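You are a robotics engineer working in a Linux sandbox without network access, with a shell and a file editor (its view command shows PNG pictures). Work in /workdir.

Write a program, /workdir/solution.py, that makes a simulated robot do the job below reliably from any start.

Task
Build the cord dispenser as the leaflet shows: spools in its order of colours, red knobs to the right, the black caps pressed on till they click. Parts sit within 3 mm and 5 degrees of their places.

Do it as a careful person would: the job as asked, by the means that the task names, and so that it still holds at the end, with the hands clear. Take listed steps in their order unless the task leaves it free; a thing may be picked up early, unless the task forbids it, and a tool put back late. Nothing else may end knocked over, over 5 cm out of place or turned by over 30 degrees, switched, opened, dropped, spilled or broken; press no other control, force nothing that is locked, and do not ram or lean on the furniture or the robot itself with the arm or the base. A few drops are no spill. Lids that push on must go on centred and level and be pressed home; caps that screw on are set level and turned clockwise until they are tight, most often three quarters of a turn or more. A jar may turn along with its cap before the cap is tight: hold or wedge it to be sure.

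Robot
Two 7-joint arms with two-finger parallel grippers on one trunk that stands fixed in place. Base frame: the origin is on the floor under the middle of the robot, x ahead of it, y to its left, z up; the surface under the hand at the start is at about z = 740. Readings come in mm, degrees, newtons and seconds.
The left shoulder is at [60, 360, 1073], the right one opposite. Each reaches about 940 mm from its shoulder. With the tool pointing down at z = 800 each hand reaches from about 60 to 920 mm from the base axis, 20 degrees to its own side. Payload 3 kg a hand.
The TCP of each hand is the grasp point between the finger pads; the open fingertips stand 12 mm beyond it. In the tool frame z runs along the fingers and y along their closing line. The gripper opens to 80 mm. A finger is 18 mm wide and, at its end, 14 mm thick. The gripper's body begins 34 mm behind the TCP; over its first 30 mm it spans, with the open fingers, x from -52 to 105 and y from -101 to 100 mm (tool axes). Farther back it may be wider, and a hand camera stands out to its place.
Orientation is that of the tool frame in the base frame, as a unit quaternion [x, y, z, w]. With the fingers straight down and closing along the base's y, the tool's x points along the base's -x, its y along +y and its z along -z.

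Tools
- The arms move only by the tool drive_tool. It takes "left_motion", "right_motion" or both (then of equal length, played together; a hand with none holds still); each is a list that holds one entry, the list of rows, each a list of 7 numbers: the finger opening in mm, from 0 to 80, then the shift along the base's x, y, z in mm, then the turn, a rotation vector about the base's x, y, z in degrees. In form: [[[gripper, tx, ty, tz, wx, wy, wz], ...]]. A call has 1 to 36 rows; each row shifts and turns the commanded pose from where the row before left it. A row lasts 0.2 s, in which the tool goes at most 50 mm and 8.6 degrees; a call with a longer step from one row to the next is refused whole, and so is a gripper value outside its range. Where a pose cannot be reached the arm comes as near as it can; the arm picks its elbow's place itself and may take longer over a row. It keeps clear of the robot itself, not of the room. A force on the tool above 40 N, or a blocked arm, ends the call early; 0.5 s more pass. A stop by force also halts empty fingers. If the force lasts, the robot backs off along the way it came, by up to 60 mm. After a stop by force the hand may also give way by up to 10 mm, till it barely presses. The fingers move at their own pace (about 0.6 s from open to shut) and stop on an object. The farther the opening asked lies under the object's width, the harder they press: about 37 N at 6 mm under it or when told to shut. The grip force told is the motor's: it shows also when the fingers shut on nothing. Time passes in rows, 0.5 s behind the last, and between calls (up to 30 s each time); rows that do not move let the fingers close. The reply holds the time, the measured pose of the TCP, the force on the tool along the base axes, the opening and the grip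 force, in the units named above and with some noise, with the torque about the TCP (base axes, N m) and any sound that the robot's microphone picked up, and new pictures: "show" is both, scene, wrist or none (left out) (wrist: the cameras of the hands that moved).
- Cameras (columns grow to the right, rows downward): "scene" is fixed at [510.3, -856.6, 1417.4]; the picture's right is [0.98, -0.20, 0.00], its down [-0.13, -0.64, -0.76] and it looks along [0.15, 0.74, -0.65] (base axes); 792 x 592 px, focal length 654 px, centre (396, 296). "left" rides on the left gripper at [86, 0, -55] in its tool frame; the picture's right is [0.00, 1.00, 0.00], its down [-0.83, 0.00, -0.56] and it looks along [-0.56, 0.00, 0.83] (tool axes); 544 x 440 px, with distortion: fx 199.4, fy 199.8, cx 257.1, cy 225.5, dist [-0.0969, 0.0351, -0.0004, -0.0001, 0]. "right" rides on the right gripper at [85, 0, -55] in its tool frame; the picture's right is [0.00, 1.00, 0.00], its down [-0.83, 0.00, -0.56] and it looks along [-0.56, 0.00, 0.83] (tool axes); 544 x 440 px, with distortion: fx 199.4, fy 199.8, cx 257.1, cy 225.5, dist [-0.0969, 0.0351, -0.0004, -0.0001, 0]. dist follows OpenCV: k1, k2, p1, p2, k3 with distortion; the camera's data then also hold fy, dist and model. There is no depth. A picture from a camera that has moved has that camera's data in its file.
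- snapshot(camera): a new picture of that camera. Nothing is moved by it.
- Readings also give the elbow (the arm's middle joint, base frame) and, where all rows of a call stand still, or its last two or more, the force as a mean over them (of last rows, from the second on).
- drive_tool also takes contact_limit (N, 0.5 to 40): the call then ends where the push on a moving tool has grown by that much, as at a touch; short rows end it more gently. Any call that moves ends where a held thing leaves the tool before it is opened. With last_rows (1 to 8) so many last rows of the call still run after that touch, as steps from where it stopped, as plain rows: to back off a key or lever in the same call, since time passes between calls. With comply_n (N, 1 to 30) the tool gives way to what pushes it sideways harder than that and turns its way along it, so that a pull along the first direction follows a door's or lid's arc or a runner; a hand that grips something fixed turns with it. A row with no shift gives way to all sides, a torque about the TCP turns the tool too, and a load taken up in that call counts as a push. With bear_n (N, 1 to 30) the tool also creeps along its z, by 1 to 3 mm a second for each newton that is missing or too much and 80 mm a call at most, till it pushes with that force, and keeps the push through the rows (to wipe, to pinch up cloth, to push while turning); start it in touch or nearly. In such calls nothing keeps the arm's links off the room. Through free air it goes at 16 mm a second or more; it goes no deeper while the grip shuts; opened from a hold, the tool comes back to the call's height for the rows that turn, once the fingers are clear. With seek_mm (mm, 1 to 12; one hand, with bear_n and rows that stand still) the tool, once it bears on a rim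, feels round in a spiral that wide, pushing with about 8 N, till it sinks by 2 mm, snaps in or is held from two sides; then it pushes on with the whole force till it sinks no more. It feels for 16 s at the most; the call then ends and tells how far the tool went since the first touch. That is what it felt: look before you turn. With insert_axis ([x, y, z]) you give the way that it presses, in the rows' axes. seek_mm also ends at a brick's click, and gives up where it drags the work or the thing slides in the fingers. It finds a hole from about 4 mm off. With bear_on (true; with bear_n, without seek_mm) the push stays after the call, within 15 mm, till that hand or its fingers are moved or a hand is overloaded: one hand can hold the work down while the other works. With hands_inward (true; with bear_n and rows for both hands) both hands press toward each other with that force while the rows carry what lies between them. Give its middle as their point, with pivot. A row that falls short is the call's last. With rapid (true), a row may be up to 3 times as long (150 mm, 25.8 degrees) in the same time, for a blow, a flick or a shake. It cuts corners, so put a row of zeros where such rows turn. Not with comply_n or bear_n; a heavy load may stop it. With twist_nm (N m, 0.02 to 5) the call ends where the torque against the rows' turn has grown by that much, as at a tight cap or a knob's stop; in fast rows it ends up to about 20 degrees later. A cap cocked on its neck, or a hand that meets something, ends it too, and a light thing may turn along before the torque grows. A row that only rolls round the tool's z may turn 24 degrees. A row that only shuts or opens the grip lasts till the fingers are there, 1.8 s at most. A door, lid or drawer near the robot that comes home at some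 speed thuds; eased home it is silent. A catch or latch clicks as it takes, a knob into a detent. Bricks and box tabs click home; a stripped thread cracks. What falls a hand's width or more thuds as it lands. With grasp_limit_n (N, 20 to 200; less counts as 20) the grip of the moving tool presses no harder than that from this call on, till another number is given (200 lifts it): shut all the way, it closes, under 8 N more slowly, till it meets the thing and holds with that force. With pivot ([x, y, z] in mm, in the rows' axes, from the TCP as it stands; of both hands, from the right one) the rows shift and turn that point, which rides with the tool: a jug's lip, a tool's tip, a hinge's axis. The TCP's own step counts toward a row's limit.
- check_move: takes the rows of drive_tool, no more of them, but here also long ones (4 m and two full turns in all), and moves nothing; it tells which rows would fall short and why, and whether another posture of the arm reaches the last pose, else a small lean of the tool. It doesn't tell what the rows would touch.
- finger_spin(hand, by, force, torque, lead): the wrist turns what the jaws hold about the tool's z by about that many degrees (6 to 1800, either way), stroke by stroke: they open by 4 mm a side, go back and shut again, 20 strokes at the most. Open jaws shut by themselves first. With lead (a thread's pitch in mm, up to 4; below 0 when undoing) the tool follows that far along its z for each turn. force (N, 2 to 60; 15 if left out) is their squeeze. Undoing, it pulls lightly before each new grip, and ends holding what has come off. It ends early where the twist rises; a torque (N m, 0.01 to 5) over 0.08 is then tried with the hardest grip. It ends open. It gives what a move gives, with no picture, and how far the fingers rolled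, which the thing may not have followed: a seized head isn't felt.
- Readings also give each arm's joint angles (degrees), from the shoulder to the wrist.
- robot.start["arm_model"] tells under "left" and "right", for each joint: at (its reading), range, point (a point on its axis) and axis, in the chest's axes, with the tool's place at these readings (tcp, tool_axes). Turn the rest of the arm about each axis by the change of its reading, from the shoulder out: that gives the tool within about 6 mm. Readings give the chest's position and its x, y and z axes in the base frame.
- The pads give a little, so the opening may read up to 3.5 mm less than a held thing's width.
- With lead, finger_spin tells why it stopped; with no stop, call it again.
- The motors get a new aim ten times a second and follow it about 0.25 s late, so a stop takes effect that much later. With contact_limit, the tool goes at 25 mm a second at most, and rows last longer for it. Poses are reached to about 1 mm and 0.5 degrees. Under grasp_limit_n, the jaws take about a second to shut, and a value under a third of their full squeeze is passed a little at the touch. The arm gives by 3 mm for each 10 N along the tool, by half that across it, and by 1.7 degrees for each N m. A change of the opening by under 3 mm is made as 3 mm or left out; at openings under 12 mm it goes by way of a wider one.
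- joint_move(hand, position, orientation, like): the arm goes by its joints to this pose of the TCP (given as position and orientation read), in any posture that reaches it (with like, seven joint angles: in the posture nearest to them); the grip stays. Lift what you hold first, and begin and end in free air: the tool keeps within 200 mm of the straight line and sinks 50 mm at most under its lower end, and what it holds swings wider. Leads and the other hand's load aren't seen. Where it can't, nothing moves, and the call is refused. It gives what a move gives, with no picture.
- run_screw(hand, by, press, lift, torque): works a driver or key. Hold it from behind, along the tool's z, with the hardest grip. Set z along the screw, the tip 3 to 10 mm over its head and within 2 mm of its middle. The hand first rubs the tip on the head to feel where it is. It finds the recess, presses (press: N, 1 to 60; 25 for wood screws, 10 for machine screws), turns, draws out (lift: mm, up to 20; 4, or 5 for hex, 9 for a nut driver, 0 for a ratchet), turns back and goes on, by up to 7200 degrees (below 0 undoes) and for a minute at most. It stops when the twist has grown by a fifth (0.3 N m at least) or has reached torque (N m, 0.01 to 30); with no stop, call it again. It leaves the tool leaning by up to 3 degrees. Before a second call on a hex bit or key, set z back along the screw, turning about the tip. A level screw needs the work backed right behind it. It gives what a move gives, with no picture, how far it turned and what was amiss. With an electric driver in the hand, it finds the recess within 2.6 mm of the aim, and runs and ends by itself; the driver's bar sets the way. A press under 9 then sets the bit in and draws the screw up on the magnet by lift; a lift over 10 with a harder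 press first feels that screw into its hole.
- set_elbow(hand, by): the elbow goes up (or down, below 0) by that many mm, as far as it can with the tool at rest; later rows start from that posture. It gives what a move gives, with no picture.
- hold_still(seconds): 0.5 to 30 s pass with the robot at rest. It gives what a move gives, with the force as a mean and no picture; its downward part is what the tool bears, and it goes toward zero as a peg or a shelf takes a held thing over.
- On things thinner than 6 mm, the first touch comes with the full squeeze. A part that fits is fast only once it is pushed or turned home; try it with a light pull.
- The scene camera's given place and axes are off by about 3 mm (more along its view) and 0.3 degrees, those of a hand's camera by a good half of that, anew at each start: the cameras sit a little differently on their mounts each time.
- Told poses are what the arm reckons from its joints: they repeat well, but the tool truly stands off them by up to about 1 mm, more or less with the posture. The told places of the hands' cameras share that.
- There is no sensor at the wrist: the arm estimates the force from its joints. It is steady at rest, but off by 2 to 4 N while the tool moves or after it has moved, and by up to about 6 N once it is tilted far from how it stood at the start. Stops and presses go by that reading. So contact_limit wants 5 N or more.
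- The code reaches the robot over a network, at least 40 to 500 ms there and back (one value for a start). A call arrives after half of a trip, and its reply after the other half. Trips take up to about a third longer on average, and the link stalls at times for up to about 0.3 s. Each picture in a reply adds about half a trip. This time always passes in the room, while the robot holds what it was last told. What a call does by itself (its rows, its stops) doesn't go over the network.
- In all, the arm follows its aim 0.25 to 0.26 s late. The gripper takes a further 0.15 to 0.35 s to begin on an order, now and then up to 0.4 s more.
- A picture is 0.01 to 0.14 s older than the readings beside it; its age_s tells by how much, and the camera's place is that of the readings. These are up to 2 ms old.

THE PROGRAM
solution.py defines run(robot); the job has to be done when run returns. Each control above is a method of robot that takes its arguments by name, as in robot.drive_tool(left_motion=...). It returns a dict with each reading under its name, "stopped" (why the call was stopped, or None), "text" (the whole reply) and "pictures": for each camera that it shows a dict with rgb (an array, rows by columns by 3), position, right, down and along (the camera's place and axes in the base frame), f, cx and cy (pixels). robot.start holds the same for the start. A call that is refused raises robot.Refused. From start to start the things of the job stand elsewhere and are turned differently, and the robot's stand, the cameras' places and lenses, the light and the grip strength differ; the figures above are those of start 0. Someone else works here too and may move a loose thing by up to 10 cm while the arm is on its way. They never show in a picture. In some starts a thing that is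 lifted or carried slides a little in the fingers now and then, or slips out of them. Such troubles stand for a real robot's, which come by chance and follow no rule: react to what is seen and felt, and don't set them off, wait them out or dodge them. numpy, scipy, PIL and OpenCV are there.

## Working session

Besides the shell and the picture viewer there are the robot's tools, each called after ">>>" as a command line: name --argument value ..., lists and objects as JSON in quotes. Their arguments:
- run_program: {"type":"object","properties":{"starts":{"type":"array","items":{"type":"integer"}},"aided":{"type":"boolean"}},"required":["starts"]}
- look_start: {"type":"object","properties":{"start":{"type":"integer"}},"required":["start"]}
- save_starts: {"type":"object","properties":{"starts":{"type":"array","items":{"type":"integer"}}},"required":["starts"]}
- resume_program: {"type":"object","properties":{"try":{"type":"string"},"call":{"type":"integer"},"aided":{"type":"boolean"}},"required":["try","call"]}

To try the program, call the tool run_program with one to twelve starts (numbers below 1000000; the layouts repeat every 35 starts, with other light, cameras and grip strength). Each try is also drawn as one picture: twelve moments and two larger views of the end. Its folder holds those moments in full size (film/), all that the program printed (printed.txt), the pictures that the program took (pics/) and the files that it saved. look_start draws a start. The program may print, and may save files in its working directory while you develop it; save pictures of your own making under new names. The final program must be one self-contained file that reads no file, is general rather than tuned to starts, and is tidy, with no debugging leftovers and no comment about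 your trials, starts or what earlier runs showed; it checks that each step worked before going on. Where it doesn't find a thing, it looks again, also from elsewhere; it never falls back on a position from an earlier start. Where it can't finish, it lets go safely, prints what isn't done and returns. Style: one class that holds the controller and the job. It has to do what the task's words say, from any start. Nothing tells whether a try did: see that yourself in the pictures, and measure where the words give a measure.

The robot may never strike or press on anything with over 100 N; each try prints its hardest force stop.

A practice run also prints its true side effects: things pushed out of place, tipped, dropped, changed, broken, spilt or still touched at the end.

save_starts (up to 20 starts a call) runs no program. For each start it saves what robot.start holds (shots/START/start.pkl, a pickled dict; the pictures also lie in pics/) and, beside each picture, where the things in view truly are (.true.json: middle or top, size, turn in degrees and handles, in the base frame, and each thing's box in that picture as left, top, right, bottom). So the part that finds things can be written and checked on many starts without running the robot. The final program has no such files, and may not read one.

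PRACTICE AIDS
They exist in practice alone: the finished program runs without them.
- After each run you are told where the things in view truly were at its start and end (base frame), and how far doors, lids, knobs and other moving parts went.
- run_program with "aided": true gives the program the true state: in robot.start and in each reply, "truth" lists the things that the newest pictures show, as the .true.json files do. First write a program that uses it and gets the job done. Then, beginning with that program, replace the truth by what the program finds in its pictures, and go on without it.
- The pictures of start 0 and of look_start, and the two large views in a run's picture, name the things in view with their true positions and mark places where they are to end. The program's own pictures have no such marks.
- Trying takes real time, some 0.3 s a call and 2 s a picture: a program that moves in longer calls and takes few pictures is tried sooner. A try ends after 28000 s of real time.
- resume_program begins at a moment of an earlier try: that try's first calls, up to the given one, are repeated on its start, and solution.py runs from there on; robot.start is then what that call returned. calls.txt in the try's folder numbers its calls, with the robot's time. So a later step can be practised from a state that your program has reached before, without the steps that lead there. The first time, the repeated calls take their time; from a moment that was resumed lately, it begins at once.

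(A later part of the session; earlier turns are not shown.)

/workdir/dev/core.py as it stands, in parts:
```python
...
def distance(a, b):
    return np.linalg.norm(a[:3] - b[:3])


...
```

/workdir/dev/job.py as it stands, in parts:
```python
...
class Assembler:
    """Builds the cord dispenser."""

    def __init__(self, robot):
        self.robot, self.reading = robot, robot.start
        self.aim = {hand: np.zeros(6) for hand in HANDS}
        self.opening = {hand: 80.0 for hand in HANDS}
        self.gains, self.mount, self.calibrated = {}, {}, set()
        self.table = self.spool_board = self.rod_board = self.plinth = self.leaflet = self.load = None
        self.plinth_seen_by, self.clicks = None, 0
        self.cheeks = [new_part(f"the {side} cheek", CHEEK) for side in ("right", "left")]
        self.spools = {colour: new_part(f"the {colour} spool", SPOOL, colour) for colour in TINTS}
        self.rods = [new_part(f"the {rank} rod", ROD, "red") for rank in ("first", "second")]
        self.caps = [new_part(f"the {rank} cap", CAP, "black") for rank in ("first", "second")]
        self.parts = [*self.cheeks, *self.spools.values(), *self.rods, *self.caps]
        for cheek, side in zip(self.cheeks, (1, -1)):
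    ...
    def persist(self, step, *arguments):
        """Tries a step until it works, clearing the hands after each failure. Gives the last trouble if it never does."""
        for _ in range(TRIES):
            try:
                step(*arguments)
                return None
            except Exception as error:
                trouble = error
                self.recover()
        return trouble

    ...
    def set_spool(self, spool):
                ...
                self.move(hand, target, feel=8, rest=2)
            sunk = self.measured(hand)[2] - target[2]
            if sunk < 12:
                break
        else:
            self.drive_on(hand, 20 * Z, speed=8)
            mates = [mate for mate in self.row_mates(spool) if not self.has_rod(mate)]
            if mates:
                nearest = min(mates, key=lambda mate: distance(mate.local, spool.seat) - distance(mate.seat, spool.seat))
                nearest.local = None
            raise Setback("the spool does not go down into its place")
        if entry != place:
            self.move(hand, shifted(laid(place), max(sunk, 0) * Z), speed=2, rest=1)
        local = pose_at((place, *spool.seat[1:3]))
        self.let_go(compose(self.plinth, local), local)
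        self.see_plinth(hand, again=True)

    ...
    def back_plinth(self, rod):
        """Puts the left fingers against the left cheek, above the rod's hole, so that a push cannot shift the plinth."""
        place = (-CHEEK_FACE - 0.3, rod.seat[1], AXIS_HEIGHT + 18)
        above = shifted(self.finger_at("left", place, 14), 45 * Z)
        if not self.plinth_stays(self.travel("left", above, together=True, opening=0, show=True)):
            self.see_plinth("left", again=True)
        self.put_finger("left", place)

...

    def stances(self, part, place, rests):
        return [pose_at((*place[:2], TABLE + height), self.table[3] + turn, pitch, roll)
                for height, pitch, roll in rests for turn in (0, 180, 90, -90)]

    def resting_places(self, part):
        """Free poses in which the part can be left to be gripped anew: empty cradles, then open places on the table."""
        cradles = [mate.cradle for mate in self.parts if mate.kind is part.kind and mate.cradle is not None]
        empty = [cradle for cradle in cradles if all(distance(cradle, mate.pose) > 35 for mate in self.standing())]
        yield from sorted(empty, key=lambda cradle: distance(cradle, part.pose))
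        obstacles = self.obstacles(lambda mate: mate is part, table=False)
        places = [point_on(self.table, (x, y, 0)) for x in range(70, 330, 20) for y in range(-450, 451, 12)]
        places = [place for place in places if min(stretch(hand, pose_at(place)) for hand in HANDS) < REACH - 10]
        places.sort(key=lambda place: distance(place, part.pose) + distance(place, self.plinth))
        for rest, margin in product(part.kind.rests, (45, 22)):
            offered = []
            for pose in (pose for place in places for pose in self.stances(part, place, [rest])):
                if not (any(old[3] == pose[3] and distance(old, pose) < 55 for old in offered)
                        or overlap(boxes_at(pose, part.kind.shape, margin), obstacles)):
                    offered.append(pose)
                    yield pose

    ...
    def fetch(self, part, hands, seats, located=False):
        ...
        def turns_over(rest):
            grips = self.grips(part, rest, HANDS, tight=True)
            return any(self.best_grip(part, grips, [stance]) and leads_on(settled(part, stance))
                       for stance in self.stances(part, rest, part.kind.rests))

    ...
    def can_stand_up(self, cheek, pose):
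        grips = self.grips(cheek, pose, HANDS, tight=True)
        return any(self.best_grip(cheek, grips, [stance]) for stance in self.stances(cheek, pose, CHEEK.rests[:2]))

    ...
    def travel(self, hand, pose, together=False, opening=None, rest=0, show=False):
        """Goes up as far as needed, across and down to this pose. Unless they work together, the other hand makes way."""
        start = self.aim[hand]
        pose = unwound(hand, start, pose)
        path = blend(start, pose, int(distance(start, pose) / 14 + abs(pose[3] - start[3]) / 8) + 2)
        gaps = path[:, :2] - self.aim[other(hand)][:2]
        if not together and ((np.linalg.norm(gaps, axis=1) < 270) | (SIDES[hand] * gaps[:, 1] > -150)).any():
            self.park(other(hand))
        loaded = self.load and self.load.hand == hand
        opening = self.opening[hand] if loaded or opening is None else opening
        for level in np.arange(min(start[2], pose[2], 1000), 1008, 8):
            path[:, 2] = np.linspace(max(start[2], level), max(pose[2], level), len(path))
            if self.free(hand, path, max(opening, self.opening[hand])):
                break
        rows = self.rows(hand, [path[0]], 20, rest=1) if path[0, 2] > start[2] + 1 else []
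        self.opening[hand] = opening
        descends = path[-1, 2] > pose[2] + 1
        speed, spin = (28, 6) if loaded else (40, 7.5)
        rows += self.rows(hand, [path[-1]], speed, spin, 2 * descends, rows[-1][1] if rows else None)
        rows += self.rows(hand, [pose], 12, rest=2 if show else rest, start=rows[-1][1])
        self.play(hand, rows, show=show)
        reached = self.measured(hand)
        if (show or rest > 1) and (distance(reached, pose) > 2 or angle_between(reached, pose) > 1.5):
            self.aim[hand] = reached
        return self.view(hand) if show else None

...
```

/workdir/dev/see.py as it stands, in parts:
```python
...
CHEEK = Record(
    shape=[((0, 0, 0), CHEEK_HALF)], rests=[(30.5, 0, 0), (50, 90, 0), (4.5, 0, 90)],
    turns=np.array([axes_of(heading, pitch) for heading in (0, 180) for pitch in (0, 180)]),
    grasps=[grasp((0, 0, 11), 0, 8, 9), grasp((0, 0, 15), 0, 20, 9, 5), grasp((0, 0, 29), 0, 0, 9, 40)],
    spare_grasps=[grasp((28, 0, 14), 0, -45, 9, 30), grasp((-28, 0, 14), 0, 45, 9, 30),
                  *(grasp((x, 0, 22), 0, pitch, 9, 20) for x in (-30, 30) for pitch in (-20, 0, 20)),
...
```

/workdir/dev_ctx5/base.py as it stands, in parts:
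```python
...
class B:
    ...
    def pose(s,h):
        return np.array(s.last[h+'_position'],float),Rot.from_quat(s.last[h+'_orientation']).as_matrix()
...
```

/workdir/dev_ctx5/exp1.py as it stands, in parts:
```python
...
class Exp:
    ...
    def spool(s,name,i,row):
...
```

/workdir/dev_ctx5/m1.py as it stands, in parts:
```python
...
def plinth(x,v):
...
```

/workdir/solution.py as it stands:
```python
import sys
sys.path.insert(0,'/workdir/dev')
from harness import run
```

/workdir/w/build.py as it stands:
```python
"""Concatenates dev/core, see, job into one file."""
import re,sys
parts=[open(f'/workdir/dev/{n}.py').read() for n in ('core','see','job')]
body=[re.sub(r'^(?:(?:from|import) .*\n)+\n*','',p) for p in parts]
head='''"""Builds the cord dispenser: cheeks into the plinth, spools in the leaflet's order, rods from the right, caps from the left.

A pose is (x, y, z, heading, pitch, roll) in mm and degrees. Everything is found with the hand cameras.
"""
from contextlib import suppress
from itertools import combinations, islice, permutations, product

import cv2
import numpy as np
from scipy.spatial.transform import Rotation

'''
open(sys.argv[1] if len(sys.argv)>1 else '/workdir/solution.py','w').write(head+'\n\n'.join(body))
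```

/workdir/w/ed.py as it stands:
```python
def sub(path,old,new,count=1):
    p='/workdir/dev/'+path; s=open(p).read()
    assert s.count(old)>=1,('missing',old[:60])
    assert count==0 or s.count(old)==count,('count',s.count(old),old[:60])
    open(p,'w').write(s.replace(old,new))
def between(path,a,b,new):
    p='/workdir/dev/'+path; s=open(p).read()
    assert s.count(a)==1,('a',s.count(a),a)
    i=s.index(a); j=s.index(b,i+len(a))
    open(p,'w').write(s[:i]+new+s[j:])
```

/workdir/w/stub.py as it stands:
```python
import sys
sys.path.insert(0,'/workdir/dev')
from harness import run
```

```bash
cd /workdir/w; python3 - <<'EOF'
from ed import *
sub('job.py','"""Tries a step until it works, clearing the hands after each failure. Gives the last trouble if it never does."""','"""Tries a step until it works, clearing the hands after each failure. If it never does, gives the reason."""')
sub('job.py','''                nearest = min(mates, key=lambda mate: distance(mate.local, spool.seat) - distance(mate.seat, spool.seat))
                nearest.local = None
''','''                gains = [distance(mate.seat, spool.seat) - distance(mate.local, spool.seat) for mate in mates]
                mates[np.argmax(gains)].local = None
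''')
sub('job.py','so that a push cannot shift the plinth."""','so that no push shifts the plinth."""')
sub('job.py','"""Goes up as far as needed, across and down to this pose. Unless they work together, the other hand makes way."""','"""Goes up as far as needed, across and down to this pose. The other hand makes way, unless together is set."""')
EOF
python3 build.py /tmp/sol.py; awk 'length($0)>120{print NR": "$0}' /tmp/sol.py; cat > lint.py <<'EOF'
import ast,sys,collections,re
src=open(sys.argv[1]).read(); t=ast.parse(src)
words=collections.Counter(re.findall(r'[A-Za-z_]\w*',src))
for n in ast.walk(t):
    if isinstance(n,(ast.FunctionDef,ast.ClassDef)) and words[n.name]<2 and n.name not in('run','__init__'): print('unused',n.name)
    if isinstance(n,ast.FunctionDef):
        loads={x.id for x in ast.walk(n) if isinstance(x,ast.Name) and isinstance(x.ctx,ast.Load)}
        for a in n.args.args:
            if a.arg not in loads and a.arg!='self': print('arg',n.name,a.arg)
        for x in ast.walk(n):
            if isinstance(x,ast.Name) and isinstance(x.ctx,ast.Store) and x.id not in loads and x.id!='_': print('var',n.name,x.id)
for n in t.body:
    if isinstance(n,ast.Assign):
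        for x in ast.walk(n.targets[0]):
            if isinstance(x,ast.Name) and words[x.id]<2: print('const',x.id)
    if isinstance(n,(ast.Import,ast.ImportFrom)):
        for a in n.names:
            if words[a.asname or a.name]<2: print('import',a.name)
st={x.attr for x in ast.walk(t) if isinstance(x,ast.Attribute) and isinstance(x.ctx,ast.Store)}|{k.arg for x in ast.walk(t) if isinstance(x,ast.Call) and getattr(x.func,'id','')=='Record' for k in x.keywords}
ld={x.attr for x in ast.walk(t) if isinstance(x,ast.Attribute) and isinstance(x.ctx,ast.Load)}
print('fields',st-ld)
import builtins
defined={x.id for x in ast.walk(t) if isinstance(x,ast.Name) and isinstance(x.ctx,ast.Store)}|{x.arg for x in ast.walk(t) if isinstance(x,ast.arg)}|{x.name for x in ast.walk(t) if isinstance(x,(ast.FunctionDef,ast.ClassDef,ast.ExceptHandler))}|set(dir(builtins))|{a.asname or a.name for x in ast.walk(t) if isinstance(x,(ast.Import,ast.ImportFrom)) for a in x.names}
print('undefined',{x.id for x in ast.walk(t) if isinstance(x,ast.Name)}-defined)
EOF
python3 lint.py /tmp/sol.py; cd ..; diff -U1 w/dev_bak_053/job.py dev/job.py | grep -v '^[-+].*"""' | sed -n 176,330p | grep -v "^@@" | cut -c1-125; python3 w/t_cap.py | tail -3
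```

```text
1: """Builds the cord dispenser: cheeks into the plinth, spools in the leaflet's order, rods from the right, caps from the left.
arg stances part
fields set()
undefined set()
+            else:
+                guesses = [] if part.pose is None else [part.pose]
             for guess in guesses:
             gap = 170 if part.kind in (CHEEK, ROD) else 140
-            return self.screened(self.look_at(hand, guess[:3], bearing(hand, guess) + turn * SIDES[hand], gap + back), part)
+            view = self.look_at(hand, guess[:3], bearing(hand, guess) + turn * SIDES[hand], gap + back)
+            return self.screened(view, part)
 
         places = [place for place, width in find_blobs(view, part.colour, guess[2])
-                  if 0.6 < width / part.kind.blob < 1.35 and distance(place, guess) < 160 and point_in(self.table, place)[0]
+                  if 0.6 < width / part.kind.blob < 1.35 and distance(place, guess) < 160
+                  and point_in(self.table, place)[0] > 0
                   and all(np.linalg.norm(np.cross(pose[:3] - place, unit(place - view.eye))) > 15 for pose in known)]
     def standing(self, without=None):
-        return [part for part in self.parts if not part.lost and part is not without and not (self.load and self.load.part i
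+        held = self.load and self.load.part
+        return [part for part in self.parts if not (part.lost or part is without or part is held)]
 
             hold = best_hold(hand, part, [start], grasp.pose, grasp.width + FINGER_ROOM, obstacles, roll=9 + 16 * tight)
-            squeezed = tight and not hold and best_hold(hand, part, [start], grasp.pose, grasp.width + 2, obstacles, roll=25
+            squeezed = tight and not hold and best_hold(hand, part, [start], grasp.pose, grasp.width + 2, obstacles,
+                                                        roll=25)
             if hold or squeezed:
                 cost, pose = hold or squeezed
-                grips.append(Record(cost=cost + grasp.penalty + 20 * rank + 25 * (not hold), hand=hand, grasp=grasp, start=s
-                                    pose=pose, opening=grasp.width + (FINGER_ROOM if hold else 6)))
+                grips.append(Record(cost=cost + grasp.penalty + 20 * rank + 25 * (not hold), hand=hand, grasp=grasp,
+                                    start=start, pose=pose, opening=grasp.width + (FINGER_ROOM if hold else 6)))
         return sorted(grips, key=lambda grip: grip.cost)
         for grip in grips:
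-            hold = grip.cost < least and best_hold(grip.hand, part, goals, grip.grasp.pose, grip.grasp.width + FINGER_ROOM,
-                                                   obstacles, grip.pose)
+            hold = grip.cost < least and best_hold(grip.hand, part, goals, grip.grasp.pose,
+                                                   grip.grasp.width + FINGER_ROOM, obstacles, grip.pose)
             if hold and grip.cost + hold[0] < least:
         """The best grip that takes the part from start, or from where it lies, straight to the goals."""
-        grips = [grip for grip in self.grips(part, part.pose if start is None else start, hands, **options) if not grip.gras
+        grips = self.grips(part, part.pose if start is None else start, hands, **options)
+        grips = [grip for grip in grips if not grip.grasp.give]
         return self.best_grip(part, grips, goals) if goals else next(iter(grips), None)
         cradles = [mate.cradle for mate in self.parts if mate.kind is part.kind and mate.cradle is not None]
-        yield from sorted((cradle for cradle in cradles if all(distance(cradle, mate.pose) > 35 for mate in self.standing())
-                          key=lambda cradle: distance(cradle, part.pose))
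+        empty = [cradle for cradle in cradles if all(distance(cradle, mate.pose) > 35 for mate in self.standing())]
+        yield from sorted(empty, key=lambda cradle: distance(cradle, part.pose))
         obstacles = self.obstacles(lambda mate: mate is part, table=False)
         """Takes the part to a useful resting place, if it can."""
-        grips = self.grips(part, part.pose, sorted(HANDS, key=lambda hand: stretch(hand, pose_at(part.pose[:3]))), tight)
+        hands = sorted(HANDS, key=lambda hand: stretch(hand, pose_at(part.pose[:3])))
+        grips = self.grips(part, part.pose, hands, tight)
         for rest in self.resting_places(part) if grips else ():
     def fetch(self, part, hands, seats, located=False):
         def leads_on(rest):
         for mate in self.neighbours(part, 75):
-            if mate.kind is SPOOL and not (mate.local is not None and self.has_rod(mate)) or mate.kind is CAP and mate.local
+            if mate.kind in (SPOOL, CAP) and (mate.local is None or mate.kind is SPOOL and not self.has_rod(mate)):
                 self.locate(mate)
         along, face, _ = axes_of(*cheek.pose[3:]).T
-        heading, obstacles = np.degrees(np.arctan2(along[1], along[0])), self.obstacles(lambda mate: mate is cheek, table=Fa
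+        heading = np.degrees(np.arctan2(along[1], along[0]))
+        obstacles = self.obstacles(lambda mate: mate is cheek, table=False)
         options = []
             end = pose_at((*(cheek.pose[:3] + shift)[:2], TABLE + CHEEK_HALF[1]), heading, 0, 90)
-            if point_in(self.table, end[:3])[0] > 45 and not overlap(boxes_at(end, [((0, 0, 0), CHEEK_HALF + (5, 0, 22))]), 
+            room = boxes_at(end, [((0, 0, 0), CHEEK_HALF + (5, 0, 22))])
+            if point_in(self.table, end[:3])[0] > 45 and not overlap(room, obstacles):
                 rubs = sum(overlap(boxes_at(shifted(cheek.pose, share * shift), CHEEK.shape, margin), obstacles)
         useful = (option for option in options if self.can_stand_up(cheek, option[2]))
-        for (_, shift, end), hand, pitch, turn in product(islice(useful, 30), reversed(HANDS), (0, -22, 22, -35, 35), range(
+        ways = product(islice(useful, 30), reversed(HANDS), (0, -22, 22, -35, 35), range(0, 360, 45))
+        for (_, shift, end), hand, pitch, turn in ways:
             start = pose_at(cheek.pose[:3] + 20 * Z, heading + turn, pitch)
                 self.move(hand, shifted(start, -10 * Z), feel=7)
-                self.drive({hand: self.rows(hand, [], rest=3) + self.rows(hand, [shifted(self.aim[hand], shift)], 6)}, bear_
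+                rows = self.rows(hand, [], rest=3) + self.rows(hand, [shifted(self.aim[hand], shift)], 6)
+                self.drive({hand: rows}, bear_n=14)
                 self.aim[hand], cheek.pose = self.measured(hand), end
             self.correct(hand, plan.pose, 1.2 if part.kind is SPOOL else 0.7)
-        if distance(self.measured(hand), plan.pose) > 3.5 or not -3.5 - plan.grasp.give < self.grip(hand, 0) - width < 2.5:
+        blocked = distance(self.measured(hand), plan.pose) > 3.5
+        if blocked or not -3.5 - plan.grasp.give < self.grip(hand, 0) - width < 2.5:
             part.bad_grasps.append(plan.pose)
     def arrive(self, hand, where):
         self.see_plinth(hand)
         self.opening[hand] = width + FINGER_ROOM
-        self.play(hand, self.rows(hand, [], rest=5) + self.rows(hand, [shifted(self.aim[hand], 42 * way_out(self.aim[hand]))
+        clear = shifted(self.aim[hand], 42 * way_out(self.aim[hand]))
+        self.play(hand, self.rows(hand, [], rest=5) + self.rows(hand, [clear], 10))
 
         view = make_view(picture, self.reading[hand + "_position"], self.reading[hand + "_grip_width"], np.zeros(6))
-        self.mount[hand] = best_of(fit([view], lambda mount, view: pad_outline(mounted(view, mount)), [0.8 * a, b, 0.6 * a, 
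-                                       [4, 4, 4, 0.1, 0.1, 0.2], widths=(5, 3, 2, 2)) for a, b in product((-3, 0, 3), repeat
+        fits = (fit([view], lambda mount, view: pad_outline(mounted(view, mount)), [0.8 * a, b, 0.6 * a, 0, 0, 0],
+                    [4, 4, 4, 0.1, 0.1, 0.2], widths=(5, 3, 2, 2)) for a, b in product((-3, 0, 3), repeat=2))
+        self.mount[hand] = best_of(fits)[0]
 
     def view(self, hand):
-        return make_view(self.reading["pictures"][hand], self.reading[hand + "_position"], self.reading[hand + "_grip_width"
-                         self.mount[hand], self.gains[hand])
+        return make_view(self.reading["pictures"][hand], self.reading[hand + "_position"],
+                         self.reading[hand + "_grip_width"], self.mount[hand], self.gains[hand])
 
         """Plays each hand's rows, and tells whether they were stopped."""
+        motions = {hand + "_motion": [[list(map(float, row)) for row, _ in own]] for hand, own in rows.items()}
         try:
-            self.reading = self.robot.drive_tool(
-                **{hand + "_motion": [[[float(value) for value in row] for row, _ in own]] for hand, own in rows.items()}, *
+            self.reading = self.robot.drive_tool(**motions, **options)
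         except self.robot.Refused as refusal:
             raise Setback(str(refusal))
-        self.clicks += any(line.startswith("heard") and ("snap" in line or "click" in line) for line in self.reading["text"]
+        sounds = [line for line in self.reading["text"].splitlines() if line.startswith("heard")]
+        self.clicks += any("snap" in sound or "click" in sound for sound in sounds)
         for hand, own in rows.items():
     def play(self, hand, rows, feel=None, show=False):
         for first in range(0, len(rows), 36):
         count = max(map(len, rows.values())) + rest
-        return self.drive({hand: own + self.rows(hand, [], rest=count - len(own), start=own[-1][1]) for hand, own in rows.it
+        return self.drive({hand: own + self.rows(hand, [], rest=count - len(own), start=own[-1][1])
+                           for hand, own in rows.items()})
 
     def correct(self, hand, pose, leeway=0.5):
         if distance(self.aim[hand], pose) > 0.1:
     def free(self, hand, poses, opening):
         obstacles = np.vstack([self.obstacles(), boxes_at(pose_at((0, 0, TABLE)), [((0, 0, 0), (2000, 2000, 32))])])
     def travel(self, hand, pose, together=False, opening=None, rest=0, show=False):
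         start = self.aim[hand]
         descends = path[-1, 2] > pose[2] + 1
-        rows += self.rows(hand, [path[-1]], 28 if loaded else 40, 6 if loaded else 7.5, 2 * descends, rows[-1][1] if rows el
+        speed, spin = (28, 6) if loaded else (40, 7.5)
71 [-0.01  0.23 -0.1 ]
```

```bash
cd /workdir/w; python3 - <<'EOF'
from ed import *
sub('job.py','def stances(self, part, place, rests):','def stances(self, place, rests):')
sub('job.py','self.stances(part, place, [rest])','self.stances(place, [rest])')
sub('job.py','self.stances(part, rest, part.kind.rests)','self.stances(rest, part.kind.rests)')
sub('job.py','self.stances(cheek, pose, CHEEK.rests[:2])','self.stances(pose, CHEEK.rests[:2])')
s=open('build.py').read()
a=s.index('"""Builds the cord'); b=s.index('"""\nfrom contextlib')
s=s[:a]+'''"""Builds the cord dispenser.

The cheeks go into the plinth, the spools between them in the leaflet's order, the rods through them from the right and
the caps onto the rods from the left. Everything is found with the hand cameras.

A pose is (x, y, z, heading, pitch, roll) in mm and degrees.
'''+s[b:]
open('build.py','w').write(s)
EOF
grep -n "stances(" ../dev/job.py; python3 build.py /tmp/sol.py; python3 lint.py /tmp/sol.py; cp /tmp/sol.py fallback2.py; cp stub.py ../solution.py
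```

```text
931:    def stances(self, place, rests):
946:            for pose in (pose for place in places for pose in self.stances(place, [rest])):
972:                       for stance in self.stances(rest, part.kind.rests))
1047:        return any(self.best_grip(cheek, grips, [stance]) for stance in self.stances(pose, CHEEK.rests[:2]))
fields set()
undefined set()
```

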